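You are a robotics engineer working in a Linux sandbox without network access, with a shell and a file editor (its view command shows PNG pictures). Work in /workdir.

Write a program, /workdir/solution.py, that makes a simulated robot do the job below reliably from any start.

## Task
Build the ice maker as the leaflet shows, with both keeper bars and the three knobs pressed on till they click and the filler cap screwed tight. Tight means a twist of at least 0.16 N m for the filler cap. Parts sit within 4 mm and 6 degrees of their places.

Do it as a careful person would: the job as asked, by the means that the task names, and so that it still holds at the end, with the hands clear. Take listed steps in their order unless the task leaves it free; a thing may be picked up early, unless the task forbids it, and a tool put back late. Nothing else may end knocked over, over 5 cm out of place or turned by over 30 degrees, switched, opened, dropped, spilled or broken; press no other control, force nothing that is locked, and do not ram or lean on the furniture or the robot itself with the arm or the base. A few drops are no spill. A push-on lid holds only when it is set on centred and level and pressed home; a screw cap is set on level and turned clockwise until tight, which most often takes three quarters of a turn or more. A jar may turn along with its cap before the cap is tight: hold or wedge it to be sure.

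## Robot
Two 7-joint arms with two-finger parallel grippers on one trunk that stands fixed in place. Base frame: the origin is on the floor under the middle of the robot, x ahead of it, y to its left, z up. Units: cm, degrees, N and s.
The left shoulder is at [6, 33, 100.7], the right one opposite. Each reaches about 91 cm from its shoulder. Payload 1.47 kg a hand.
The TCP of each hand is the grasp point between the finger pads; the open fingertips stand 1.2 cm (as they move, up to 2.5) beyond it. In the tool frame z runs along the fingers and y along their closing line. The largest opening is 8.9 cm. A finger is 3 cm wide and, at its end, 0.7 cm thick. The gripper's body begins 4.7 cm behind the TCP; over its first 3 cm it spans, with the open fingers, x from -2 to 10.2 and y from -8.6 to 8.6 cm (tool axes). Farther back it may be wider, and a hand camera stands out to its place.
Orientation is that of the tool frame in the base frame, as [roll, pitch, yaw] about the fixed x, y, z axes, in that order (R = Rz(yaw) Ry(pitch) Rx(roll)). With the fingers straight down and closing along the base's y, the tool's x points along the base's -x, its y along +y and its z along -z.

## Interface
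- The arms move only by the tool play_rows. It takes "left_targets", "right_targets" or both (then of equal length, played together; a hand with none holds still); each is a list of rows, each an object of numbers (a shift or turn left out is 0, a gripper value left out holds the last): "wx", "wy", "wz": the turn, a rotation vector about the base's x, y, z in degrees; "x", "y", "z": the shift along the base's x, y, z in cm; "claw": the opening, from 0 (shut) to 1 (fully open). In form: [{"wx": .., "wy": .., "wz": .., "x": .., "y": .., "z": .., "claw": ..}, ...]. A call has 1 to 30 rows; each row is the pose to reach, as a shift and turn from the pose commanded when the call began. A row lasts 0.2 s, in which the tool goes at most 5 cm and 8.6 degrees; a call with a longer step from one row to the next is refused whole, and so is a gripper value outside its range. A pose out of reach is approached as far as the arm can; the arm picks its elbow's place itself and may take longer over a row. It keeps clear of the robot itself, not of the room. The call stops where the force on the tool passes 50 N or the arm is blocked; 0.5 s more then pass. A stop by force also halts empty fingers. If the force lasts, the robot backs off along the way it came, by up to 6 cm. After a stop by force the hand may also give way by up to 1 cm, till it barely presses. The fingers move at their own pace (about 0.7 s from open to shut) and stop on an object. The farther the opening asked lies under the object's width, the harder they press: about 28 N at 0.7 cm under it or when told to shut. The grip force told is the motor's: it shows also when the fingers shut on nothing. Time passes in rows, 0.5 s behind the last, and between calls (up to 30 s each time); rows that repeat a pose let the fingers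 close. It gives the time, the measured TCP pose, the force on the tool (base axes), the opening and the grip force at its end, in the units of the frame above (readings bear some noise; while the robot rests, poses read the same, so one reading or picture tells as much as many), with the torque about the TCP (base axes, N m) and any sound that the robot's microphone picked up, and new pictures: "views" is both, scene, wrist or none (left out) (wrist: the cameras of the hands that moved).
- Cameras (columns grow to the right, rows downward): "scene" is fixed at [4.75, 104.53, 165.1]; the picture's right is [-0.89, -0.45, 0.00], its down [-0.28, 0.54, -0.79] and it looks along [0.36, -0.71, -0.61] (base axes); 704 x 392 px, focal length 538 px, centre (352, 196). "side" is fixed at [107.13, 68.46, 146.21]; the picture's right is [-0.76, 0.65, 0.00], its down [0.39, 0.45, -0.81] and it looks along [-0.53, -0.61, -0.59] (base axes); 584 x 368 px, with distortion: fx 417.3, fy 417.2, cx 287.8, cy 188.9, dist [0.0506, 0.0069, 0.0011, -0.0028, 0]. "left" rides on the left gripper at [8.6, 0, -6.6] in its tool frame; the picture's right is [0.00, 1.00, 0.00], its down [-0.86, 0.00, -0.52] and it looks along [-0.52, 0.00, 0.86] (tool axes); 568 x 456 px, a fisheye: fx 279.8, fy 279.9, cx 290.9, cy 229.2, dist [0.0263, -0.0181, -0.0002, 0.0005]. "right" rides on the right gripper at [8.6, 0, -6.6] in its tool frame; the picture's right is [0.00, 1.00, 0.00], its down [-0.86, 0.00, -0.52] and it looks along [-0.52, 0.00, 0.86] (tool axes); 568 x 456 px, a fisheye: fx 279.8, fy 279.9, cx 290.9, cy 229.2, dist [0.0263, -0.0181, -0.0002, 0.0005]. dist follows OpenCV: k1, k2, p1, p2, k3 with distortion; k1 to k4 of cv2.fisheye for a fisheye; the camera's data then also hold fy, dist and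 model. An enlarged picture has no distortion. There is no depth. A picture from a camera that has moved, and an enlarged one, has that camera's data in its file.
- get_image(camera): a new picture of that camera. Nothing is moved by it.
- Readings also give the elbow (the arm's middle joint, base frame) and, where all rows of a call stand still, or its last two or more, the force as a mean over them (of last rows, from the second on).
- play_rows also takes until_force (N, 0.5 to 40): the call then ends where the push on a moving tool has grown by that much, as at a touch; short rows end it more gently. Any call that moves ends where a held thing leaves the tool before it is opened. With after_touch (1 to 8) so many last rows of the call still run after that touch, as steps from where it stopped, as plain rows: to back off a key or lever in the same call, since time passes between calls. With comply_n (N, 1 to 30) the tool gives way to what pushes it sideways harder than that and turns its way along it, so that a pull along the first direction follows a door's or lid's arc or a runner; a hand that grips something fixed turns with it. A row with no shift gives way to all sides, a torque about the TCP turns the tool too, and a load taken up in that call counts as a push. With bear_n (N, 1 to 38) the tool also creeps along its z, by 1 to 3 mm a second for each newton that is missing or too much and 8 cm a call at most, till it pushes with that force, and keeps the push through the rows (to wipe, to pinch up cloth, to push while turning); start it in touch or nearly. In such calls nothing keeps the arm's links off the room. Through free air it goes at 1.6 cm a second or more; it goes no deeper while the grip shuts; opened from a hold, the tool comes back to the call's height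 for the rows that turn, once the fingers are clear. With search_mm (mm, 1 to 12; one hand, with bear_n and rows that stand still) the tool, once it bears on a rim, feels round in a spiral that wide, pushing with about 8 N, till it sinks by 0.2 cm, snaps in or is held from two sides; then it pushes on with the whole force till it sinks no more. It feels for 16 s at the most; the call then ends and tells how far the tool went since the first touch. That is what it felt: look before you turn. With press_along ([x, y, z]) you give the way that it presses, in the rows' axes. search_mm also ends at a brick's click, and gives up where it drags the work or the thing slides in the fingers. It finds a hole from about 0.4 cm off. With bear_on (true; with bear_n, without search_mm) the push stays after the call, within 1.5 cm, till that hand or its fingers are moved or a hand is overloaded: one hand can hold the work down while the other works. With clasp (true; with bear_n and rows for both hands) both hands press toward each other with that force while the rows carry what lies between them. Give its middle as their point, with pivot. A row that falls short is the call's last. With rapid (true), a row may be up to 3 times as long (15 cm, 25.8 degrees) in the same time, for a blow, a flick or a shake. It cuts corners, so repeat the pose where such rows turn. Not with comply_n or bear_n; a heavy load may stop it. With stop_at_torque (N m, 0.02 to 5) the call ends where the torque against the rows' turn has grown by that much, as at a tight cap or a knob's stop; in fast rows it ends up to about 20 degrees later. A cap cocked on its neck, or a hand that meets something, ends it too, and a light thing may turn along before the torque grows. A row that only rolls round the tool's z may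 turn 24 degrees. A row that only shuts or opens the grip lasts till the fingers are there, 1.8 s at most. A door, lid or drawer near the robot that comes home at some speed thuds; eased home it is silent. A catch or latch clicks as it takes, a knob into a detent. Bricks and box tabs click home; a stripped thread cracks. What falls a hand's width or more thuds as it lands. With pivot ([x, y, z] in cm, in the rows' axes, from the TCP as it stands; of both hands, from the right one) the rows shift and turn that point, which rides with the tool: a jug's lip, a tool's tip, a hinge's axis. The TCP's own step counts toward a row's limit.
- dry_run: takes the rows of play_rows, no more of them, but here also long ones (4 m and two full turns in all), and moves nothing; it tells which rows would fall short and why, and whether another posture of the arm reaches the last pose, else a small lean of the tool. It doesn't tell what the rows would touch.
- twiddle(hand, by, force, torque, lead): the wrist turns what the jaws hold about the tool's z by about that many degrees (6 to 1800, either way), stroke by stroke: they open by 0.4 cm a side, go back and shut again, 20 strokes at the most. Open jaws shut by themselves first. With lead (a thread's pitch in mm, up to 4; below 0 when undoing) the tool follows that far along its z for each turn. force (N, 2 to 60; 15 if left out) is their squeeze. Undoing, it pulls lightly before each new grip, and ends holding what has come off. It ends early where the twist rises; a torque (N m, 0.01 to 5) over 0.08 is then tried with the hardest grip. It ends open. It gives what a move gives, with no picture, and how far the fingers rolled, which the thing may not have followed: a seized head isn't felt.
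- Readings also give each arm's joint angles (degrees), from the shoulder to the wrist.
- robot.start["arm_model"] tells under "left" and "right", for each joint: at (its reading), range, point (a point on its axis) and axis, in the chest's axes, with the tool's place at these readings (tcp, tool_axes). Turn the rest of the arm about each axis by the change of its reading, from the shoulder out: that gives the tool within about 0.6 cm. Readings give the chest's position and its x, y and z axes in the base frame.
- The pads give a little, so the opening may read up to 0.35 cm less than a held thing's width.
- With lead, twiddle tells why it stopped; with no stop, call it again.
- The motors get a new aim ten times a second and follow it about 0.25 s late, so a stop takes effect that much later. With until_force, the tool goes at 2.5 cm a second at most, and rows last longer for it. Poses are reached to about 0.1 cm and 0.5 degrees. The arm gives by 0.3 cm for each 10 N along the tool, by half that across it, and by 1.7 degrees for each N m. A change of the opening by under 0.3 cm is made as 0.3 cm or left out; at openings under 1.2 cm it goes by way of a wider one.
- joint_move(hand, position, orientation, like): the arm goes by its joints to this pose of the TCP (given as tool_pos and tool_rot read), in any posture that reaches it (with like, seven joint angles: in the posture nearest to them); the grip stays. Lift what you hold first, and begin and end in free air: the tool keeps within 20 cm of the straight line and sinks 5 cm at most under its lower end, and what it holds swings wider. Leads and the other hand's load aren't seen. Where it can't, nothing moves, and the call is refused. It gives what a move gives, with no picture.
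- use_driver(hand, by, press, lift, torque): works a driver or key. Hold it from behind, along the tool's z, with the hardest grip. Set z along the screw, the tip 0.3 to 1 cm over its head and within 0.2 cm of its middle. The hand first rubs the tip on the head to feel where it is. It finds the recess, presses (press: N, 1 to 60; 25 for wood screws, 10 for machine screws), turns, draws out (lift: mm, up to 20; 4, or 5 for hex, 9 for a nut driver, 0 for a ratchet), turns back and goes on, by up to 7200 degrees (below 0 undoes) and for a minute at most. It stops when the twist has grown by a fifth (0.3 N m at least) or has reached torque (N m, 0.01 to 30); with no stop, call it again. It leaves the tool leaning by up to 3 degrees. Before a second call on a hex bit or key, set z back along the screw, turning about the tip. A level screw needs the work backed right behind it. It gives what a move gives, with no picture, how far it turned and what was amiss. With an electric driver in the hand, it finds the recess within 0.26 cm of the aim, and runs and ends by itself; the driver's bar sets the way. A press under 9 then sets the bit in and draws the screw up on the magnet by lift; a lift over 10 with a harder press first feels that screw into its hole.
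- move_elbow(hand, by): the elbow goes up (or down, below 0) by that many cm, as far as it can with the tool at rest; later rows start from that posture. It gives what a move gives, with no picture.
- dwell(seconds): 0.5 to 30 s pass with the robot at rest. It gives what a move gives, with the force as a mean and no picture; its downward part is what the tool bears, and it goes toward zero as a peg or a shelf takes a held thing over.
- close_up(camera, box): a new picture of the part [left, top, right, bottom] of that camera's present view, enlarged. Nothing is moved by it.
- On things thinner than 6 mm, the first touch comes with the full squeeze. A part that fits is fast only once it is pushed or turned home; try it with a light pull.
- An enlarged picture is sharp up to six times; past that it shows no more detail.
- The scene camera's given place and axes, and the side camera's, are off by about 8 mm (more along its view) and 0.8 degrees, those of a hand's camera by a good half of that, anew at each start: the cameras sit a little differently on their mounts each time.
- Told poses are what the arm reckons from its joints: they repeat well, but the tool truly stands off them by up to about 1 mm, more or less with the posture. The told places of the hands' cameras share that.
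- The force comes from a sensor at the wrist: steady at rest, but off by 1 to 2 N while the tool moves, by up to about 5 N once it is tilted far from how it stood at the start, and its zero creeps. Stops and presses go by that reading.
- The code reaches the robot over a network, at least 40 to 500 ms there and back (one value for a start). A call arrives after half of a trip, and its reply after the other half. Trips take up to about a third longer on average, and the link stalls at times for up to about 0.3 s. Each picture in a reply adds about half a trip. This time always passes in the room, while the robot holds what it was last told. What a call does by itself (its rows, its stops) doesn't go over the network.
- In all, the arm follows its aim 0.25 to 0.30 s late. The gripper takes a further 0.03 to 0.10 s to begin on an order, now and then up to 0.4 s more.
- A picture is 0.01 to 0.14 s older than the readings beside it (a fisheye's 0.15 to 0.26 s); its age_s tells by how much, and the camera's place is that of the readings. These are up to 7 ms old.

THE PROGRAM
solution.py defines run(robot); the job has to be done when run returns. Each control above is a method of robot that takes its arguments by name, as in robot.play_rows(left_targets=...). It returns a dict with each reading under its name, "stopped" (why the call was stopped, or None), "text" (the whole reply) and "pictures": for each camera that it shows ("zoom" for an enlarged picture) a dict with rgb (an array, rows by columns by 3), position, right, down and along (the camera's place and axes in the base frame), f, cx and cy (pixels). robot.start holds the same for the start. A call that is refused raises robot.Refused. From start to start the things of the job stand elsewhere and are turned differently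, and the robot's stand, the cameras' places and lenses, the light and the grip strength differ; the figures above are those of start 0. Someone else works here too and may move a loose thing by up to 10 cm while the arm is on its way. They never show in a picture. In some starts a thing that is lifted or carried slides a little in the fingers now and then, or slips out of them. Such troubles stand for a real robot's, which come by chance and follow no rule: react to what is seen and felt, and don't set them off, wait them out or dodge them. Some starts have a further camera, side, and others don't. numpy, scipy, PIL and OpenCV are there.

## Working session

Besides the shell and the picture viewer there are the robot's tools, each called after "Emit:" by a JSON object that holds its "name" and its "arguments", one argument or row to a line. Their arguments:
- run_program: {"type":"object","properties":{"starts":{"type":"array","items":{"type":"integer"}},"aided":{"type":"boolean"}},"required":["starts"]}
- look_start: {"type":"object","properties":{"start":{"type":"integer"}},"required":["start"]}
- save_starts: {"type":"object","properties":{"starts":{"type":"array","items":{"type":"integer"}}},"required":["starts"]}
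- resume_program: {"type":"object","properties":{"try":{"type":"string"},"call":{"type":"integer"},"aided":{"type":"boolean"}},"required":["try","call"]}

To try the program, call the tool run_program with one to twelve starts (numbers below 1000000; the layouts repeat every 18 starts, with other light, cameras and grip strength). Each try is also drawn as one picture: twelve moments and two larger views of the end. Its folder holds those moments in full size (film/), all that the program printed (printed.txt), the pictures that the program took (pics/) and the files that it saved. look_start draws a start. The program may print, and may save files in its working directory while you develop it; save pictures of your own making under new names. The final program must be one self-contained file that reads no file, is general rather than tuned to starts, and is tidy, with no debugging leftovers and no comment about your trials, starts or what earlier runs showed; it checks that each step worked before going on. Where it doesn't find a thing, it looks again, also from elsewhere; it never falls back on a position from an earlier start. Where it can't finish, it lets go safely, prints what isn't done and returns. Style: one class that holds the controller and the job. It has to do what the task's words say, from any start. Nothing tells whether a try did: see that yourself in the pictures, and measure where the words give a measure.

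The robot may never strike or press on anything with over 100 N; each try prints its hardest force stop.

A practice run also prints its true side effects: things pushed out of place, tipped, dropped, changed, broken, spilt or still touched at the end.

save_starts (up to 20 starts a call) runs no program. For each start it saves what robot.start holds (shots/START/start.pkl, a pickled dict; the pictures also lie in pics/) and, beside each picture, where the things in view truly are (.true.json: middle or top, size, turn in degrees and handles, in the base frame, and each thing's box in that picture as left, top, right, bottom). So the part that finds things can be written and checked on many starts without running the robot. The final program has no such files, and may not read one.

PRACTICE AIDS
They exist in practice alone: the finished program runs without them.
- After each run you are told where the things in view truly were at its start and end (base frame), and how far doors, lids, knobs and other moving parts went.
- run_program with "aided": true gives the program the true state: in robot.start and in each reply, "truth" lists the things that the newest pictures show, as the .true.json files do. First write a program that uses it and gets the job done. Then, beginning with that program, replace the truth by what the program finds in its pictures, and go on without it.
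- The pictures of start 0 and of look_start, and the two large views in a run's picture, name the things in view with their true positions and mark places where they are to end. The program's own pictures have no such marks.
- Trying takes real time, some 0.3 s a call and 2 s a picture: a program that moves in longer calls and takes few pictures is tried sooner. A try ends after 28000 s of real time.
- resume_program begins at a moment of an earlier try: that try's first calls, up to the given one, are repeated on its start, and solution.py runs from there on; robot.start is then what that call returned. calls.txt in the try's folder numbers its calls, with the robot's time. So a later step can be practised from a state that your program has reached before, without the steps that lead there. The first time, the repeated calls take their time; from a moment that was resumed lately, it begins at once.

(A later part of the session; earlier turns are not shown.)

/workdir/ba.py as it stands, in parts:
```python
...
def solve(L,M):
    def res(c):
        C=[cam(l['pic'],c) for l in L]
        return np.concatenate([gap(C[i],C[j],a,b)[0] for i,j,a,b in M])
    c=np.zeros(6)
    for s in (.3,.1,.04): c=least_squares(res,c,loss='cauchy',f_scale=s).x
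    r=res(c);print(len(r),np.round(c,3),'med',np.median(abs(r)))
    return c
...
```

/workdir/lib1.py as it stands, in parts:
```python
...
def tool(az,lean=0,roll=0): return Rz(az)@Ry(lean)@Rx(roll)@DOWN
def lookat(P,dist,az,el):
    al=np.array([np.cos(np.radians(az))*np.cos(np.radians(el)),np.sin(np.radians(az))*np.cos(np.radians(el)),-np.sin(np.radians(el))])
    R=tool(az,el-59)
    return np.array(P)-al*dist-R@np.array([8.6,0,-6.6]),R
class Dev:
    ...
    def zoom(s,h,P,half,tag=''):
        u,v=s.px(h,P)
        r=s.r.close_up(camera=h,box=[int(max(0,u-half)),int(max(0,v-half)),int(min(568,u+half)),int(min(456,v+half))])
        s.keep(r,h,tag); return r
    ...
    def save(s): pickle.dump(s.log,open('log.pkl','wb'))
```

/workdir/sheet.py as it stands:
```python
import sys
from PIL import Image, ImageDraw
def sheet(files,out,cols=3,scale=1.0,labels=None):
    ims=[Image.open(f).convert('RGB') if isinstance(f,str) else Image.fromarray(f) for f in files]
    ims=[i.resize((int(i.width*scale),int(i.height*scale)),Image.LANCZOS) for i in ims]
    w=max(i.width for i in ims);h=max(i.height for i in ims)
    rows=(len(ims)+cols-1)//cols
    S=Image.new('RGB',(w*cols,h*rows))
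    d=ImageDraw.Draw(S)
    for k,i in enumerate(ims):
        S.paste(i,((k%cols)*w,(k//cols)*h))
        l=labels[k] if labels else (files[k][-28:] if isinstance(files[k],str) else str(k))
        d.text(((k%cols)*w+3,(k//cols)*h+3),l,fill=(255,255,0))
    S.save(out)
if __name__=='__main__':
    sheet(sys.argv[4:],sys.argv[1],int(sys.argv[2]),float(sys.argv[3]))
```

View /workdir/v/a.png

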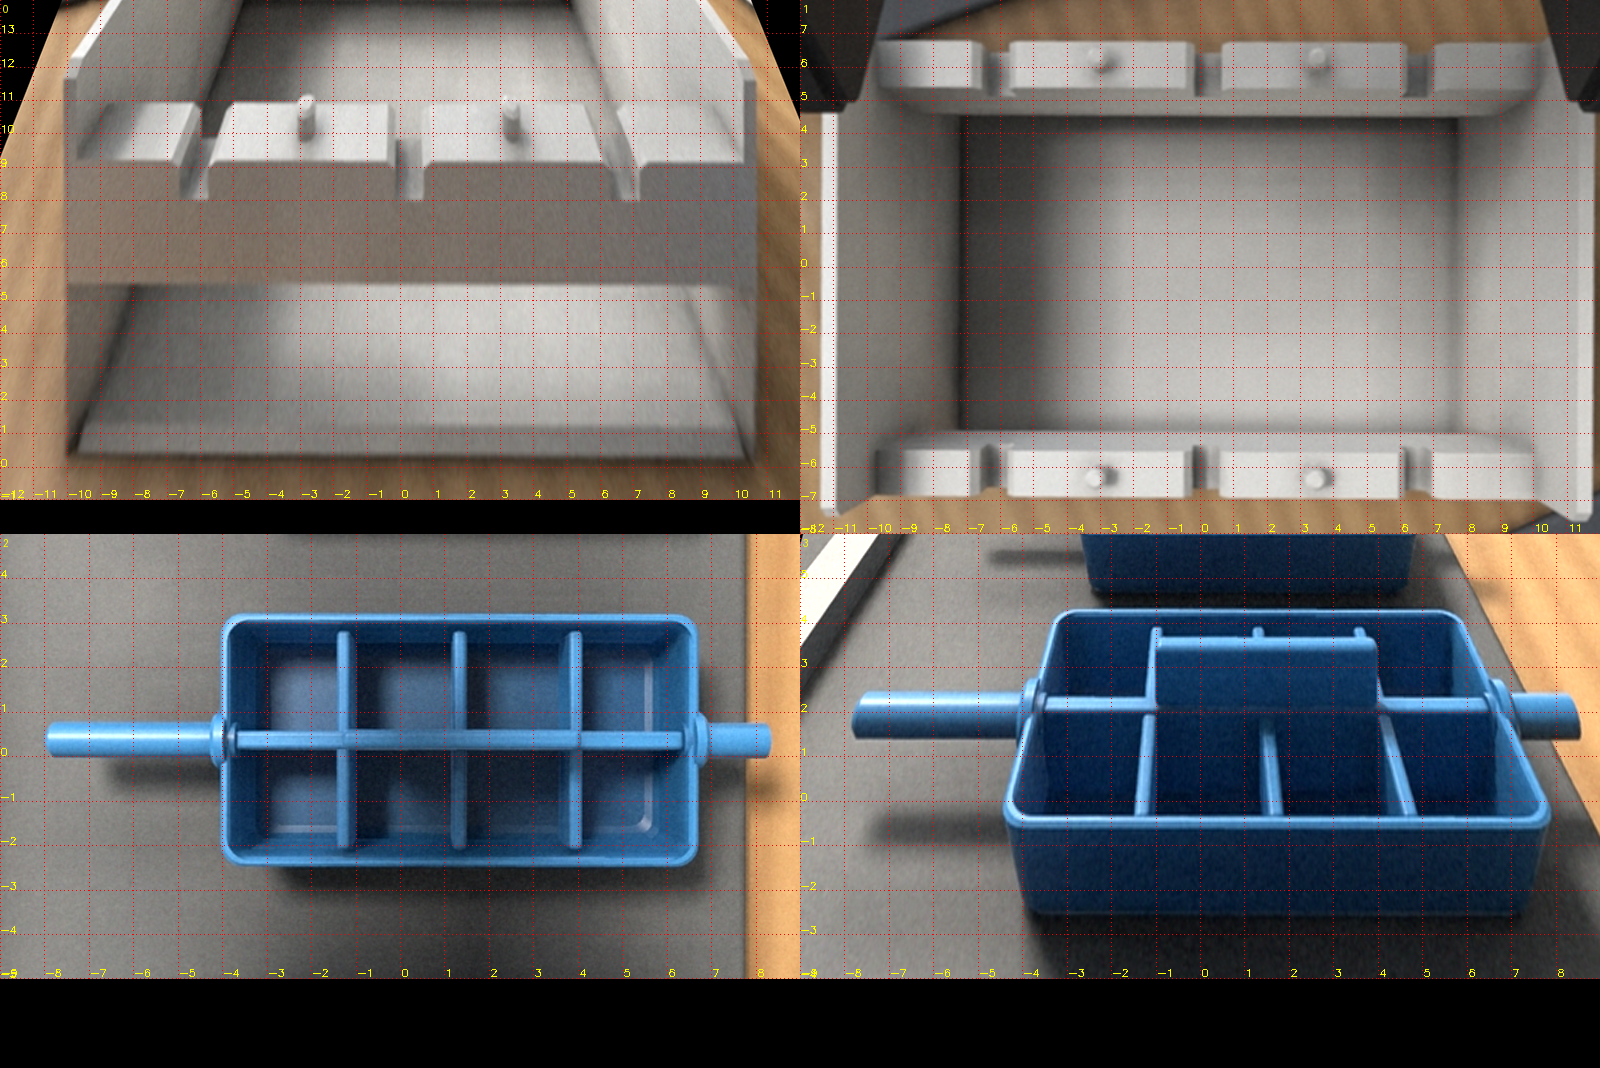

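```bash
cd /workdir; cat > eng.py <<'E'
import numpy as np, cv2
from types import SimpleNamespace as Record
from scipy.spatial.transform import Rotation
X,Y,Z=np.eye(3)
def vec(*v): return np.array(v,float)
def unit(v): return v/np.maximum(np.linalg.norm(v,axis=-1,keepdims=True),1e-9)
def pose(p=(0,0,0),w=(0,0,0)):
    m=np.eye(4); m[:3,:3]=Rotation.from_rotvec(np.array(w,float),degrees=True).as_matrix(); m[:3,3]=p; return m
def rotvec(m): return Rotation.from_matrix(m[:3,:3]).as_rotvec(degrees=True)
def apply(m,p): return np.asarray(p,float)@m[:3,:3].T+m[:3,3]
inv=np.linalg.inv
PITCH=.25
def line(a,b,bulge=0.0,pitch=None):
    a,b=vec(*a),vec(*b); n=max(1,int(np.linalg.norm(b-a)/(pitch or PITCH)+.37))
    p=a+(b-a)*((np.arange(n)+.5)/n)[:,None]
    return np.c_[p,np.tile(unit(b-a),(n,1)),np.full(n,bulge)]
def rod(a,b,r,pitch=None): return np.r_[line(a,b,r,pitch),line(a,b,-r,pitch)]
def ring(c,r,axis=Z,n=24,fillet=0):
    u=unit(np.cross(axis,X if abs(axis[0])<.5 else Y)); v=np.cross(axis,u)
    a=(np.arange(n)+.5)*2*np.pi/n; cs,sn=np.cos(a)[:,None],np.sin(a)[:,None]
    p=vec(*c)+r*(cs*u+sn*v);t=cs*v-sn*u
    return np.r_[tuple(np.c_[p,t,np.full(n,f)] for f in ([fillet,-fillet] if fillet else [0]))]
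def rect(hx,hy,z,corner=0,fillet=0,pitch=None):
    f=(lambda a,b:rod(a,b,fillet,pitch)) if fillet else (lambda a,b:line(a,b,0,pitch))
    return np.r_[tuple(e for s in (-1,1) for e in (f((corner-hx,s*hy,z),(hx-corner,s*hy,z)),f((s*hx,corner-hy,z),(s*hx,hy-corner,z))))]
def box(x0,x1,y0,y1,z0,z1):
    lo=np.minimum((x0,y0,z0),(x1,y1,z1));hi=np.maximum((x0,y0,z0),(x1,y1,z1))
    return np.c_[np.r_[np.eye(3),-np.eye(3)],np.r_[hi,-lo]]
def drum(a,b,r):
    a,b=vec(*a),vec(*b);ax=unit(b-a);n=ring((0,0,0),1,ax,16)[:,:3]
    return np.r_[np.c_[n,n@a+r*.98],[np.r_[ax,ax@b]],[np.r_[-ax,-ax@a]]]
def shape(edges,solids): return Record(edges=np.concatenate(edges),solids=solids)
def hidden(points,eye,solids,grow=-.04):
    out=np.zeros(len(points),bool)
    for s in solids:
        room=s[:,3]+grow-points@s[:,:3].T; rate=(eye-points)@s[:,:3].T
        t=room/np.where(abs(rate)<1e-9,1e-9,rate)
        out|=np.where(rate<0,t,0).max(1).clip(0)<np.where(rate>=0,t,1).min(1).clip(None,1)
    return out
MOUNT=np.eye(4);MOUNT[:3,:3]=np.array([[0,1,0],[-np.cos(np.radians(31.1)),0,-np.sin(np.radians(31.1))],[-np.sin(np.radians(31.1)),0,np.cos(np.radians(31.1))]]).T;MOUNT[:3,3]=8.6,0,-6.6
def make_view(pic,hand,width):
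    m=np.eye(4);u,_,v=np.linalg.svd(np.array([pic['right'],pic['down'],pic['along']]).T);m[:3,:3]=u@v;m[:3,3]=pic['position']
    return Record(hand=hand,told=m,cam=m.copy(),f=pic['f'],c=vec(pic['cx'],pic['cy']),dist=pic.get('dist') if pic.get('model')=='fisheye' else None,rgb=pic['rgb'],img=cv2.GaussianBlur(pic['rgb'].astype(np.float32),(0,0),.7),width=width)
def project(view,P):
    d=(P-view.cam[:3,3])@view.cam[:3,:3]
    if view.dist is None: return view.c+view.f*d[...,:2]/np.maximum(d[...,2:],1e-3)
    r=np.linalg.norm(d[...,:2],axis=-1,keepdims=True)+1e-9;th=np.arctan2(r,d[...,2:])
    return view.c+view.f*d[...,:2]/r*th*np.polyval([*view.dist[::-1],1],th**2)
def fingers(width):
    h=width/2;tip=2.6-1.3*(width/8.9)**2
    return [box(-1.7,1.7,s*(h-.1),s*(h+1.4),-3,tip) for s in (-1,1)]+[box(-2,2,s*(h-.1),s*(h+2.6),-5,tip-3) for s in (-1,1)]
def surface(edges,m,eye):
    P=apply(m,edges[:,:3]);T=edges[:,3:6]@m[:3,:3].T;r=edges[:,6:]
    to=eye-P;to=to-T*(to*T).sum(1,keepdims=True);d=np.linalg.norm(to,axis=1,keepdims=True)+1e-9;k=np.clip(r/d,-.9,.9)
    return P+r*(np.cross(T,to/d)*np.sqrt(1-k*k)+to/d*k),T
def visible(view,sh,m,others=()):
    eye=view.cam[:3,3];P,T=surface(sh.edges,m,eye);uv=project(view,P);h,w=view.rgb.shape[:2]
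    ok=(uv>4).all(1)&(uv<(w-5,h-5)).all(1)&(abs((unit(P-eye)*T).sum(1))<.93)
    for solids,at,grow in [(sh.solids,m,-.04),(fingers(view.width),view.told@inv(MOUNT),.25)]+[(o.solids,om,.03) for o,om in others]:
        i=np.flatnonzero(ok);back=inv(at);ok[i]=~hidden(apply(back,P[i]),apply(back,eye),solids,grow)
    return np.flatnonzero(ok)
def match(view,P,T,reach):
    uv=project(view,P);t=unit(project(view,P+.01*T)-uv);n=t[:,::-1]*(-1,1)
    off=np.arange(-reach-1,reach+1.01,.5);prof=0
    for k in (-1.5,0,1.5):
        g=(uv[:,None]+k*t[:,None]+off[None,:,None]*n[:,None]).astype(np.float32)
        prof=prof+cv2.remap(view.img,g[...,0],g[...,1],cv2.INTER_LINEAR,borderMode=cv2.BORDER_REPLICATE)/3
    g=np.linalg.norm(prof[:,2:]-prof[:,:-2],axis=2);off=off[1:-1]
    rel=g/(np.linalg.norm(prof[:,1:-1],axis=2)+60)
    peak=(g[:,1:-1]>g[:,:-2])&(g[:,1:-1]>=g[:,2:])
    w=np.clip(rel[:,1:-1]/.012-.5,0,None);w=w/(w+2)*peak
    k=(w*np.exp(-.5*(off[1:-1]/(.6*reach))**2)).argmax(1);i=np.arange(len(P))
    a,b,c=g[i,k],g[i,k+1],g[i,k+2]
    return uv,n,off[k+1]+.25*np.clip((a-c)/np.minimum(a-2*b+c,-1e-6),-1,1),w[i,k]
def overlay(view,items,scale=1,reach=None):
    im=cv2.resize(view.rgb,None,fx=scale,fy=scale,interpolation=cv2.INTER_CUBIC)
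    for sh,m in items:
        i=visible(view,sh,m);P,T=surface(sh.edges[i],m,view.cam[:3,3])
        if not len(i): continue
        uv,n,d,w=match(view,P,T,reach or 3)
        for p,dd,ww in zip((uv+.5)*scale-.5,d,w): cv2.circle(im,(int(p[0]*16),int(p[1]*16)),12,(0,255,0) if abs(dd)<.8 and ww>.15 else (255,0,0),-1,cv2.LINE_8,4)
    return im
E
cat > models.py <<'E'
from eng import *
def frame(hx=10.6,wall=.4,hy=7.,top=12.,rail=1.4,rtop=9.2,rlow=5.5,pitch=6.6,slot=.43,mouth=.63,bed=8.0,peg=3.3,pr=.25,ptop=10.,ch=.2,floor=.4):
    E=[];S=[box(-hx,hx,-hy+.8,hy,0,floor),box(-hx,hx,hy-wall,hy,0,rtop-1.3)];ix=hx-wall;iy=hy-rail
    for s in (-1,1):
        S.append(box(s*ix,s*hx,-hy,hy,0,top))
        E+=[line((s*hx,-hy+ch,top),(s*hx,hy-ch,top)),line((s*ix,-hy+ch,top),(s*ix,hy-ch,top)),line((s*hx,-hy,0),(s*hx,hy,0)),line((-hx,s*hy,0),(hx,s*hy,0))]
        for t in (-1,1):
            E+=[line((s*hx,t*hy,.2),(s*hx,t*hy,top-.3)),line((s*ix,t*hy,rtop+.3),(s*ix,t*hy,top-.3))]
            E+=[rod((t*peg,s*(hy-rail/2),rtop+.1),(t*peg,s*(hy-rail/2),ptop-.15),pr,.15)]
            S.append(drum((t*peg,s*(hy-rail/2),rtop),(t*peg,s*(hy-rail/2),ptop),pr))
        S.append(box(-hx,hx,s*iy,s*hy,rlow,bed))
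        E.append(line((-ix,s*iy,rlow),(ix,s*iy,rlow)))
        for a,b,da,db in ((-ix,-pitch,0,1),(-pitch,0,1,1),(0,pitch,1,1),(pitch,ix,1,0)):
            S.append(box(a+da*slot,b-db*slot,s*iy,s*hy,bed,rtop-.2));S.append(box(a+da*mouth,b-db*mouth,s*iy,s*hy,bed,rtop))
            E+=[line((a+da*mouth+.1,s*y,rtop),(b-db*mouth-.1,s*y,rtop)) for y in (iy,hy)]
        for x in (-pitch,0,pitch):
            for t in (-1,1):
                E+=[line((x+t*mouth,s*(iy+.1),rtop),(x+t*mouth,s*(hy-.1),rtop))]
                E+=[line((x+t*slot,s*y,bed+.1),(x+t*slot,s*y,rtop-.3)) for y in (iy,hy)]
            E+=[line((x-slot+.1,s*y,bed),(x+slot-.1,s*y,bed)) for y in (iy,hy)]
    E.append(line((-ix,-hy,rlow),(ix,-hy,rlow)))
    return shape(E,S)
def tray(hx=2.8,hy=5.3,rim=1.9,wall=.22,bx=2.45,by=4.95,axis=1.8,r=.4,long=9.3,short=6.8,fin=2.5,fw=.2,top=3.5,div=2.6,dw=.18,dz=1.7,sz=2.,cr=.6,cy=5.5):
    E=[rect(hx-wall/2,hy-wall/2,rim-wall/2,.6,wall/2),rect(bx-.1,by-.1,.1,.6,.1),
       rod((0,-long+.15,axis),(0,-cy-.15,axis),r),rod((0,short-.1,axis),(0,cy+.15,axis),r),ring((0,-long,axis),r-.03,Y,10),ring((0,short,axis),r-.03,Y,10),
       rod((0,-fin+.2,top-fw),(0,fin-.2,top-fw),fw)]
    for s in (-1,1):
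        E+=[rod((0,s*(fin-fw),sz+.2),(0,s*(fin-fw),top-.3),fw),rod((0,s*(fin+.2),sz-fw),(0,s*(hy-.5),sz-fw),fw)]
        E+=[rod((s*.45,y,dz-dw),(s*(hx-.6),y,dz-dw),dw) for y in (-div,0,div)]
    S=[box(-bx,bx,-by,by,0,1),box(-hx+.17,hx-.17,-hy+.17,hy-.17,1,dz-.3),box(-fw,fw,-fin,fin,0,top-.1),box(-fw,fw,-hy,hy,0,sz-.1),drum((0,-long,axis),(0,-hy,axis),r),drum((0,short,axis),(0,hy,axis),r)]
    return shape(E,S)
def bar(hx=10.,hy=.7,top=1.2,hole=3.3,r=.3):
    E=[rect(hx,hy,top,.1),rect(hx,hy,0,.1)]+[ring((s*hole,0,top),r,Z,12) for s in (-1,1)]+[line((s*hx,t*hy,.1),(s*hx,t*hy,top-.1)) for s in (-1,1) for t in (-1,1)]
    return shape(E,[box(-hx,hx,-hy,hy,0,top)])
def knob(r=1.35,h=1.1,bore=.45,f=.25,g=.15):
    E=[rod((0,-h+f+.1,0),(0,h-g-.1,0),r,.15),ring((0,-h+f,0),r-f,Y,36,f),ring((0,h-g,0),r-g,Y,36,g),ring((0,h,0),bore,Y,14)]
    return shape(E,[drum((0,-h+.1,0),(0,h-.08,0),r),drum((0,-h,0),(0,h,0),r-.2)])
def cap(r=2.5,top=3.1,f=.25,g=.1):
    E=[rod((0,0,.3),(0,0,top-.4),r),ring((0,0,top-f),r-f,Z,48,f),ring((0,0,g),r-g,Z,48,g)]
    return shape(E,[drum((0,0,.03),(0,0,top-.12),r),drum((0,0,0),(0,0,top),r-.2)])
def strainer(r=2.,fz=1.7,fl=.2,ri=1.35,rb=1.5,rs=.5,top=3.):
    E=[ring((0,0,fz),r,Z,40),ring((0,0,fz-fl),r,Z,40),ring((0,0,fz),ri,Z,30),ring((0,0,0),rb,Z,30),rod((0,0,fz-.5),(0,0,top-.2),rs),ring((0,0,top),rs-.05,Z,14)]
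    return shape(E,[drum((0,0,fz-fl),(0,0,fz),r),drum((0,0,0),(0,0,fz),rb),drum((0,0,fz),(0,0,top),rs)])
def cover(hx=11.,hy=7.4,deck=1.9,f=.15,ro=2.,ri=1.6,top=4.1):
    E=[rect(hx-f,hy-f,deck-f,.6,f),rect(hx,hy,0,.7),ring((0,0,top),ro,Z,40),ring((0,0,top),ri,Z,36),rod((0,0,deck+.2),(0,0,top-.2),ro)]
    return shape(E,[box(-hx,hx,-hy,hy,0,deck-.1),box(-hx+.2,hx-.2,-hy+.2,hy-.2,0,deck),drum((0,0,deck),(0,0,top),ro)])
def drawer(hx=10.,hy=6.6,top=4.4,wall=.25,bx=9.9,by=6.5,kx=2.5,ky=8.,k0=1.6,k1=3.,f=.2):
    E=[rect(hx-wall/2,hy-wall/2,top-wall/2,.7,wall/2),rect(bx,by,0,.7)]
    for z in (k0+f,k1-f):
        E+=[rod((-kx+.3,-ky+f,z),(kx-.3,-ky+f,z),f)]+[rod((s*(kx-f),-ky+.3,z),(s*(kx-f),-hy-.1,z),f) for s in (-1,1)]
    E+=[rod((s*(kx-f),-ky+f,k0+.3),(s*(kx-f),-ky+f,k1-.3),f) for s in (-1,1)]
    return shape(E,[box(-kx,kx,-ky+.08,-hy,k0+.08,k1-.08),box(-kx+.08,kx-.08,-ky,-hy,k0+.08,k1-.08),box(-kx+.08,kx-.08,-ky+.08,-hy,k0,k1)])
E
cat > dimfit.py <<'E'
import pickle,sys,inspect
from models import *
from sheet import sheet
def defaults(f): return {k:p.default for k,p in inspect.signature(f).parameters.items()}
def fit(views,items,dims,freedims,mount,reaches,viewsig=None,log=True,freemount=True):
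    """items: Record(fn,m,dof(list of 6 sigmas),tags). views have .tag, .delta"""
    for reach in reaches:
        keys=[('i',k,j) for k,it in enumerate(items) for j in range(6) if it.dof[j]>0]+[('d',n,k) for n in freedims for k in freedims[n]]
        if freemount: keys+=[('m',h,j) for h in sorted({v.hand for v in views}) for j in range(6)]
        if viewsig: keys+=[('v',k,j) for k in range(len(views)) for j in range(6)]
        idx={k:i for i,k in enumerate(keys)};H=np.zeros((len(keys),)*2);b=np.zeros(len(keys));allr=[]
        shp={it.fn.__name__:it.fn(**dims[it.fn.__name__]) for it in items}
        dshp={(n,k):globals()[n](**{**dims[n],k:dims[n][k]+1e-4}) for n in freedims for k in freedims[n]}
        for vk,v in enumerate(views):
            v.cam=v.told@pose(mount[v.hand][:3],mount[v.hand][3:])@pose(v.delta[:3],v.delta[3:]);eye=v.cam[:3,3]
            for k,it in enumerate(items):
                if v.tag not in it.tags: continue
                n=it.fn.__name__;sh=shp[n];i=visible(v,sh,it.m,[(shp[o.fn.__name__],o.m) for o in items if o is not it])
                if len(i)<5: continue
                P,T=surface(sh.edges[i],it.m,eye);uv,nn,d,w=match(v,P,T,reach)
                G=np.stack([((project(v,P+1e-4*e)-uv)*nn).sum(1)/1e-4 for e in np.eye(3)],1)
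                w=w/(1+(d/(.2*reach+.2))**2);cols=[];J=[]
                Jo=np.c_[G,np.radians(np.cross(P-it.m[:3,3],G))]
                for j in range(6):
                    if it.dof[j]>0: cols.append(idx['i',k,j]);J.append(Jo[:,j])
                for key in freedims.get(n,()):
                    e=dshp[n,key].edges
                    if len(e)!=len(sh.edges): continue
                    cols.append(idx['d',n,key]);J.append(((surface(e[i],it.m,eye)[0]-P)*G).sum(1)/1e-4)
                Jc=-np.c_[G@v.cam[:3,:3],np.radians(np.cross(P-eye,G))@v.cam[:3,:3]]
                for j in range(6):
                    if freemount: cols.append(idx['m',v.hand,j]);J.append(Jc[:,j])
                    if viewsig: cols.append(idx['v',vk,j]);J.append(Jc[:,j])
                J=np.array(J).T;H[np.ix_(cols,cols)]+=J.T@(J*w[:,None]);b[cols]+=J.T@(w*d);allr.append(d[w>.05])
        for key,i in idx.items():
            if key[0]=='v': s=viewsig[key[2]//3];H[i,i]+=1/s**2;b[i]-=views[key[1]].delta[key[2]]/s**2
            elif key[0]=='d': H[i,i]+=200
            else: H[i,i]+=5
        x=np.linalg.solve(H,b)
        for k,it in enumerate(items):
            dl=[x[idx['i',k,j]] if it.dof[j]>0 else 0 for j in range(6)];p=it.m[:3,3]+dl[:3];it.m=pose(w=dl[3:])@it.m;it.m[:3,3]=p
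        for key,i in idx.items():
            if key[0]=='d': dims[key[1]][key[2]]+=x[i]
            if key[0]=='m': mount[key[1]][key[2]]+=x[i]
            if key[0]=='v': views[key[1]].delta[key[2]]+=x[i]
    r=np.concatenate(allr)
    if log:
        print('n',len(r),'med',np.median(abs(r)).round(3),{h:np.round(m,3) for h,m in mount.items()})
        for it in items: print('  ',it.fn.__name__,it.m[:3,3].round(3),rotvec(it.m).round(2))
        for n in freedims: print('  ',n,{k:round(float(dims[n][k]),3) for k in freedims[n]})
def load(path):
    V=[]
    for l in pickle.load(open(path,'rb')):
        v=make_view(l['pic'],l['hand'],l['width']);v.tag=l['tag'];v.delta=np.zeros(6);v.pose=l['pose'];V.append(v)
    return V
def item(fn,p,yaw,tags,dof=(1,1,0,0,0,1)): return Record(fn=fn,m=pose(p,(0,0,yaw)),tags=tags,dof=dof)
E
cat > f1.py <<'E'
from dimfit import *
V=load('runs/005_start1/log.pkl')
print((inv(pose(V[0].pose[0]))@V[0].told)[:3,3]@V[0].pose[1])
dims={f.__name__:defaults(f) for f in (frame,tray,bar,knob,cap,strainer,cover,drawer)}
mount={'left':np.zeros(6),'right':np.zeros(6)}
R=(1,1,0,0,0,0)
I=[item(frame,(51.2,10.7,74),-25,['frame']),item(cover,(59.6,35.6,74.8),-95,['cover']),item(drawer,vec(41.3,43.6,74.8)+apply(pose(w=(0,0,98)),(0,.7,0)),98,['drawer'])]
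I+=[item(tray,(59.35,y,74.8),-90,['tray']) for y in (-9.2,-18,-26.8)]+[item(bar,(x,-18,74.8),-90,['bar','knob']) for x in (42.4,46.6)]
I+=[item(knob,(36.2,y,76.15),-90,['knob'],(1,1,1,0,0,0)) for y in (-6.2,-11.8,-17.4)]+[item(cap,(35,-29.8,74.8),0,['cap'],R),item(strainer,(36.5,-23,74.8),0,['cap'],R)]
keep=[it.dof for it in I]
for it in I: it.dof=(0,)*6
fit(V,I,dims,{},mount,[14,12,10,10,8,8,6,6])
for it,k in zip(I,keep): it.dof=k
fit(V,I,dims,{},mount,[8,6,6,5,5],(.02,.03))
fd={n:[k for k in dims[n] if k not in('ch','floor','cr','cy')] for n in dims}
fit(V,I,dims,fd,mount,[8,6,6,5,5,5,4,4,4,3,3,3,3,2,2],(.01,.01))
for v in V[::4]: print(v.delta.round(3))
pickle.dump((V,I,dims,mount),open('fit1.pkl','wb'))
idx=[3,4,13,19,23,26,36,42,44]
sheet([overlay(V[k],[(it.fn(**dims[it.fn.__name__]),it.m) for it in I if V[k].tag in it.tags]) for k in idx],'v/a.png',3,1)
E
time python3 f1.py
```

```text
[ 8.70360937e+00  5.47717968e-03 -6.59341747e+00]
n 27711 med 1.482 {'left': array([-0.084,  0.26 , -0.399,  0.221,  0.575, -0.228]), 'right': array([ 0.001,  0.179, -0.074,  0.589,  0.38 , -0.026])}
   frame [51.2 10.7 74. ] [  0.   0. -25.]
   cover [59.6 35.6 74.8] [ -0.  -0. -95.]
   drawer [40.607 43.503 74.8  ] [ 0.  0. 98.]
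   tray [59.35 -9.2  74.8 ] [  0.   0. -90.]
   tray [ 59.35 -18.    74.8 ] [  0.   0. -90.]
   tray [ 59.35 -26.8   74.8 ] [  0.   0. -90.]
   bar [ 42.4 -18.   74.8] [  0.   0. -90.]
   bar [ 46.6 -18.   74.8] [  0.   0. -90.]
   knob [36.2  -6.2  76.15] [  0.   0. -90.]
   knob [ 36.2  -11.8   76.15] [  0.   0. -90.]
   knob [ 36.2  -17.4   76.15] [  0.   0. -90.]
   cap [ 35.  -29.8  74.8] [0. 0. 0.]
   strainer [ 36.5 -23.   74.8] [0. 0. 0.]
n 27782 med 0.513 {'left': array([ 0.045,  0.175, -0.359,  0.1  ,  0.297, -0.173]), 'right': array([ 0.008,  0.147,  0.037,  0.469,  0.427, -0.123])}
   frame [51.308 10.695 74.   ] [  0.     0.   -25.14]
   cover [59.745 35.657 74.8  ] [ -0.    -0.   -94.64]
   drawer [40.655 43.478 74.8  ] [ 0.    0.   98.04]
   tray [59.324 -9.242 74.8  ] [  0.     0.   -89.97]
   tray [ 59.334 -17.95   74.8  ] [  0.     0.   -89.65]
   tray [ 59.342 -26.772  74.8  ] [  0.    0.  -89.9]
   bar [ 42.491 -17.9    74.8  ] [ -0.    -0.   -90.02]
   bar [ 46.701 -17.887  74.8  ] [  0.     0.   -89.97]
   knob [36.211 -6.209 76.162] [  0.   0. -90.]
   knob [ 36.224 -11.75   76.143] [  0.   0. -90.]
   knob [ 36.236 -17.369  76.203] [  0.   0. -90.]
   cap [ 35.036 -29.728  74.8  ] [0. 0. 0.]
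   strainer [ 36.523 -22.934  74.8  ] [0. 0. 0.]
n 26861 med 0.317 {'left': array([ 0.076,  0.166, -0.803,  0.07 ,  0.241, -0.114]), 'right': array([ 0.153,  0.124,  0.039,  0.374,  0.105, -0.364])}
   frame [51.324 10.693 74.   ] [  0.     0.   -25.21]
   cover [59.765 35.672 74.8  ] [ -0.   -0.  -94.7]
   drawer [40.67  43.498 74.8  ] [ 0.    0.   97.93]
   tray [59.335 -9.061 74.8  ] [  0.     0.   -89.99]
   tray [ 59.357 -17.876  74.8  ] [  0.     0.   -89.83]
   tray [ 59.381 -26.711  74.8  ] [  0.     0.   -89.78]
   bar [ 42.497 -17.891  74.8  ] [  0.     0.   -89.88]
   bar [ 46.71  -17.876  74.8  ] [  0.     0.   -89.86]
   knob [36.219 -6.151 76.088] [  0.   0. -90.]
   knob [ 36.224 -11.747  76.174] [  0.   0. -90.]
   knob [ 36.241 -17.434  76.187] [  0.   0. -90.]
   cap [ 35.157 -29.685  74.8  ] [0. 0. 0.]
   strainer [ 36.606 -22.852  74.8  ] [0. 0. 0.]
   frame {'hx': 10.768, 'wall': 0.428, 'hy': 7.118, 'top': 12.096, 'rail': 1.445, 'rtop': 9.243, 'rlow': 5.374, 'pitch': 6.7, 'slot': 0.442, 'mouth': 0.689, 'bed': 8.027, 'peg': 3.349, 'pr': 0.291, 'ptop': 10.0}
   tray {'hx': 2.771, 'hy': 5.303, 'rim': 2.087, 'wall': 0.117, 'bx': 2.53, 'by': 4.88, 'axis': 1.712, 'r': 0.401, 'long': 9.154, 'short': 6.994, 'fin': 2.502, 'fw': 0.157, 'top': 3.516, 'div': 2.637, 'dw': 0.111, 'dz': 1.874, 'sz': 2.131}
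   bar {'hx': 10.04, 'hy': 0.708, 'top': 1.164, 'hole': 3.317, 'r': 0.333}
   knob {'r': 1.357, 'h': 1.113, 'bore': 0.365, 'f': 0.443, 'g': 0.113}
   cap {'r': 2.473, 'top': 3.057, 'f': 0.148, 'g': -0.004}
   strainer {'r': 1.965, 'fz': 1.764, 'fl': 0.0, 'ri': 1.358, 'rb': 1.405, 'rs': 0.506, 'top': 3.035}
   cover {'hx': 11.167, 'hy': 7.518, 'deck': 2.098, 'f': 0.34, 'ro': 2.119, 'ri': 1.69, 'top': 3.975}
   drawer {'hx': 10.157, 'hy': 6.68, 'top': 4.425, 'wall': 0.245, 'bx': 10.094, 'by': 6.596, 'kx': 2.501, 'ky': 8.076, 'k0': 1.412, 'k1': 3.142, 'f': 0.106}
[-0.009  0.034  0.008 -0.019 -0.005  0.002]
[-0.07  -0.005  0.008  0.001 -0.035 -0.001]
[-0.016 -0.083  0.024  0.044 -0.006 -0.012]
[-0.02  -0.061 -0.004  0.032 -0.01  -0.004]
[ 0.021 -0.026  0.028  0.018  0.014  0.002]
[ 0.037  0.021  0.006 -0.011  0.022  0.002]
[ 0.008 -0.013  0.025  0.002  0.004 -0.002]
[-0.031  0.05   0.026 -0.015 -0.014  0.   ]
[-0.008  0.016  0.006 -0.007 -0.004  0.011]
[-0.013  0.01   0.002 -0.003 -0.004 -0.001]
[-0.004  0.01   0.001 -0.004 -0.001  0.001]
[ 0.006  0.008 -0.003 -0.002  0.002  0.003]
real	0m25.706s
user	0m24.676s
sys	0m0.910s
```

View /workdir/v/a.png

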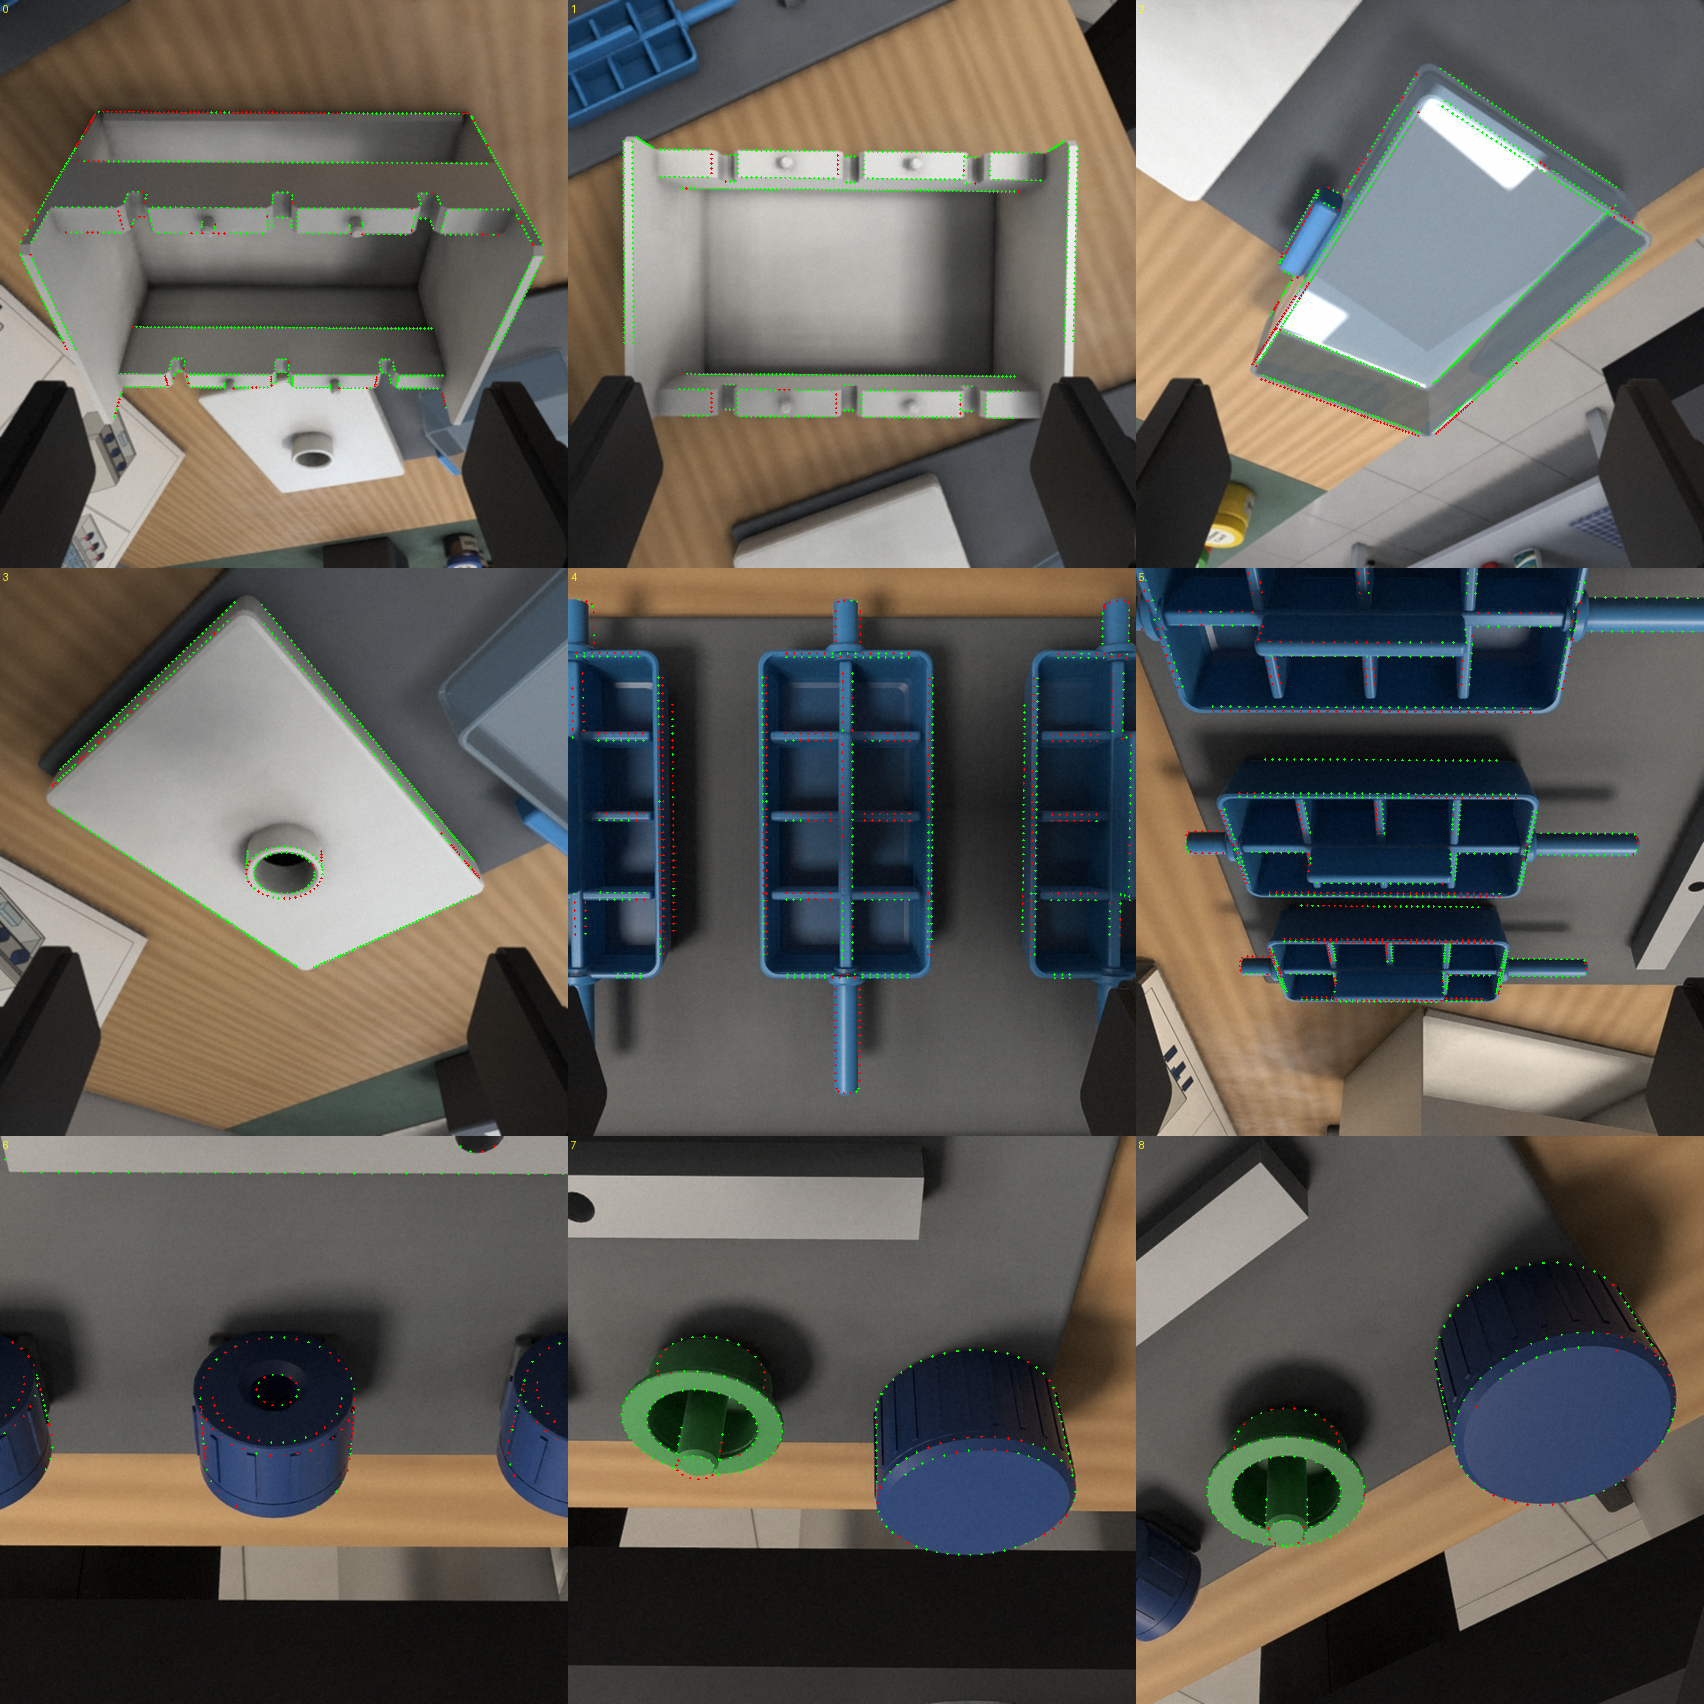

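```bash
cd /workdir; python3 - <<'E'
from dimfit import *
np.set_printoptions(suppress=True,precision=3,linewidth=150)
V=load('runs/005_start1/log.pkl')
for v in V[::3]:
    T=pose(v.pose[0]);T[:3,:3]=v.pose[1]; D=inv(MOUNT)@inv(T)@v.told
    print(v.hand,(inv(T)@v.told)[:3,3],rotvec(D))
for s in range(0,18,2):
    d=pickle.load(open(f'shots/{s}/start.pkl','rb'))
    for h in ('left','right'):
        T=pose(d[h+'_tool_pos']);T[:3,:3]=Rotation.from_euler('xyz',d[h+'_tool_rot'],degrees=True).as_matrix()
        p=d['pictures'][h];v=make_view(p,h,8.8);print(s,h,(inv(T)@v.told)[:3,3],rotvec(inv(MOUNT)@inv(T)@v.told),p['f'],p['fy'],p['cx'],p['cy'],p['dist'],p['rgb'].shape)
E
```

```text
left [ 8.704  0.005 -6.593] [0.1   0.111 0.086]
left [ 8.635 -0.12  -6.7  ] [-0.024 -0.026 -0.105]
left [ 8.7    0.122 -6.663] [ 0.128 -0.008  0.117]
left [ 8.597  0.099 -6.714] [-0.031  0.112  0.112]
left [ 8.754  0.048 -6.557] [-0.327  0.193  0.153]
left [ 8.674  0.01  -6.654] [0.039 0.061 0.093]
left [ 8.729  0.032 -6.575] [ 0.006 -0.072  0.111]
left [ 8.65   0.076 -6.633] [0.063 0.062 0.133]
right [ 8.651 -0.065 -6.63 ] [ 0.038 -0.074 -0.021]
right [ 8.531 -0.042 -6.731] [-0.132 -0.082 -0.011]
right [ 8.733 -0.018 -6.674] [0.051 0.154 0.048]
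right [ 8.577 -0.059 -6.637] [ 0.038 -0.153  0.011]
right [ 8.645 -0.1   -6.634] [ 0.072 -0.006  0.071]
right [ 8.531 -0.007 -6.633] [-0.114 -0.104 -0.028]
right [ 8.682 -0.145 -6.638] [ 0.107  0.05  -0.021]
right [ 8.623 -0.138 -6.661] [ 0.065 -0.017 -0.022]
0 left [ 8.66 -0.08 -6.62] [ 0.01   0.109 -0.084] 279.8 279.9 290.9 229.2 [ 0.026 -0.018 -0.     0.001] (456, 568, 3)
0 right [ 8.534 -0.035 -6.67 ] [0.016 0.109 0.021] 279.8 279.9 290.9 229.2 [ 0.026 -0.018 -0.     0.001] (456, 568, 3)
2 left [ 8.63  -0.107 -6.66 ] [ 0.062 -0.11  -0.045] 279.8 279.9 290.9 229.2 [ 0.026 -0.018 -0.     0.001] (456, 568, 3)
2 right [ 8.54  0.04 -6.63] [ 0.036 -0.115 -0.128] 279.8 279.9 290.9 229.2 [ 0.026 -0.018 -0.     0.001] (456, 568, 3)
4 left [ 8.68  -0.048 -6.64 ] [0.049 0.021 0.021] 279.8 279.9 290.9 229.2 [ 0.026 -0.018 -0.     0.001] (456, 568, 3)
4 right [ 8.56 -0.04 -6.63] [-0.01   0.039  0.002] 279.8 279.9 290.9 229.2 [ 0.026 -0.018 -0.     0.001] (456, 568, 3)
6 left [ 8.66   0.075 -6.66 ] [-0.031  0.04   0.019] 279.8 279.9 290.9 229.2 [ 0.026 -0.018 -0.     0.001] (456, 568, 3)
6 right [ 8.762 -0.035 -6.625] [-0.118  0.08  -0.053] 279.8 279.9 290.9 229.2 [ 0.026 -0.018 -0.     0.001] (456, 568, 3)
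8 left [ 8.71  -0.001 -6.67 ] [-0.072  0.041 -0.044] 279.8 279.9 290.9 229.2 [ 0.026 -0.018 -0.     0.001] (456, 568, 3)
8 right [ 8.61  -0.108 -6.65 ] [-0.005  0.01  -0.01 ] 279.8 279.9 290.9 229.2 [ 0.026 -0.018 -0.     0.001] (456, 568, 3)
10 left [ 8.61   0.095 -6.67 ] [-0.036 -0.006  0.101] 279.8 279.9 290.9 229.2 [ 0.026 -0.018 -0.     0.001] (456, 568, 3)
10 right [ 8.76   0.025 -6.62 ] [-0.085  0.017  0.105] 279.8 279.9 290.9 229.2 [ 0.026 -0.018 -0.     0.001] (456, 568, 3)
12 left [ 8.54 -0.05 -6.65] [-0.    -0.019  0.034] 279.8 279.9 290.9 229.2 [ 0.026 -0.018 -0.     0.001] (456, 568, 3)
12 right [ 8.62  0.14 -6.6 ] [-0.012 -0.043  0.057] 279.8 279.9 290.9 229.2 [ 0.026 -0.018 -0.     0.001] (456, 568, 3)
14 left [ 8.72 -0.02 -6.64] [-0.044  0.047 -0.021] 279.8 279.9 290.9 229.2 [ 0.026 -0.018 -0.     0.001] (456, 568, 3)
14 right [ 8.58 -0.06 -6.63] [-0.005  0.068 -0.034] 279.8 279.9 290.9 229.2 [ 0.026 -0.018 -0.     0.001] (456, 568, 3)
16 left [ 8.63  -0.118 -6.64 ] [-0.039  0.02   0.068] 279.8 279.9 290.9 229.2 [ 0.026 -0.018 -0.     0.001] (456, 568, 3)
16 right [ 8.5   0.05 -6.62] [-0.044  0.008  0.16 ] 279.8 279.9 290.9 229.2 [ 0.026 -0.018 -0.     0.001] (456, 568, 3)
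```

```bash
cd /workdir; cat > e4.py <<'E'
def run(robot):
    d=Dev(robot)
    F=[44.5,-18,76]
    p,R=lookat(F,20,180,80)
    r=robot.joint_move(hand='right',position=list(map(float,p)),orientation=list(map(float,Rot.from_matrix(R).as_euler('xyz',degrees=True))),like=[-70,-35,75,150,20,30,10])
    d.last=r; print(r['text'])
    rng=np.random.default_rng(0)
    steps=[(0,0,0,0,0,0)]*2+[(.05,0,0,0,0,0)]*4+[(0,.05,0,0,0,0)]*4+[(0,0,0,0,0,.15)]*3
    for i in range(7):
        s=np.r_[rng.normal(0,1,3)*(1,1,.5),rng.normal(0,2,3)]; steps+=[s,-s]
    cp,cR=p,R; cmd=[]
    for s in steps:
        row=dict(zip(('x','y','z','wx','wy','wz'),map(float,s)))
        d.last=robot.play_rows(right_targets=[row,row])
        cp=cp+s[:3];cR=Rot.from_rotvec(s[3:],degrees=True).as_matrix()@cR
        d.zoom('right',F,150,'bar'); d.log[-1]['cmd']=(cp,cR); d.log[-1]['joints']=d.last['right_joint angles']
    p,R=np.array([55,5,100.]),tool(90)
    r=robot.joint_move(hand='left',position=[45,35,105],orientation=[180,0,0],like=[0,-17,0,115,0,81,0]); print(r['text'])
    r=robot.joint_move(hand='right',position=list(map(float,p)),orientation=list(map(float,Rot.from_matrix(R).as_euler('xyz',degrees=True))),like=[-110,-35,135,90,20,70,100])
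    print(r['text'])
    d.save()
E
cat lib1.py e4.py > solution.py
```

```text
(no output)
```

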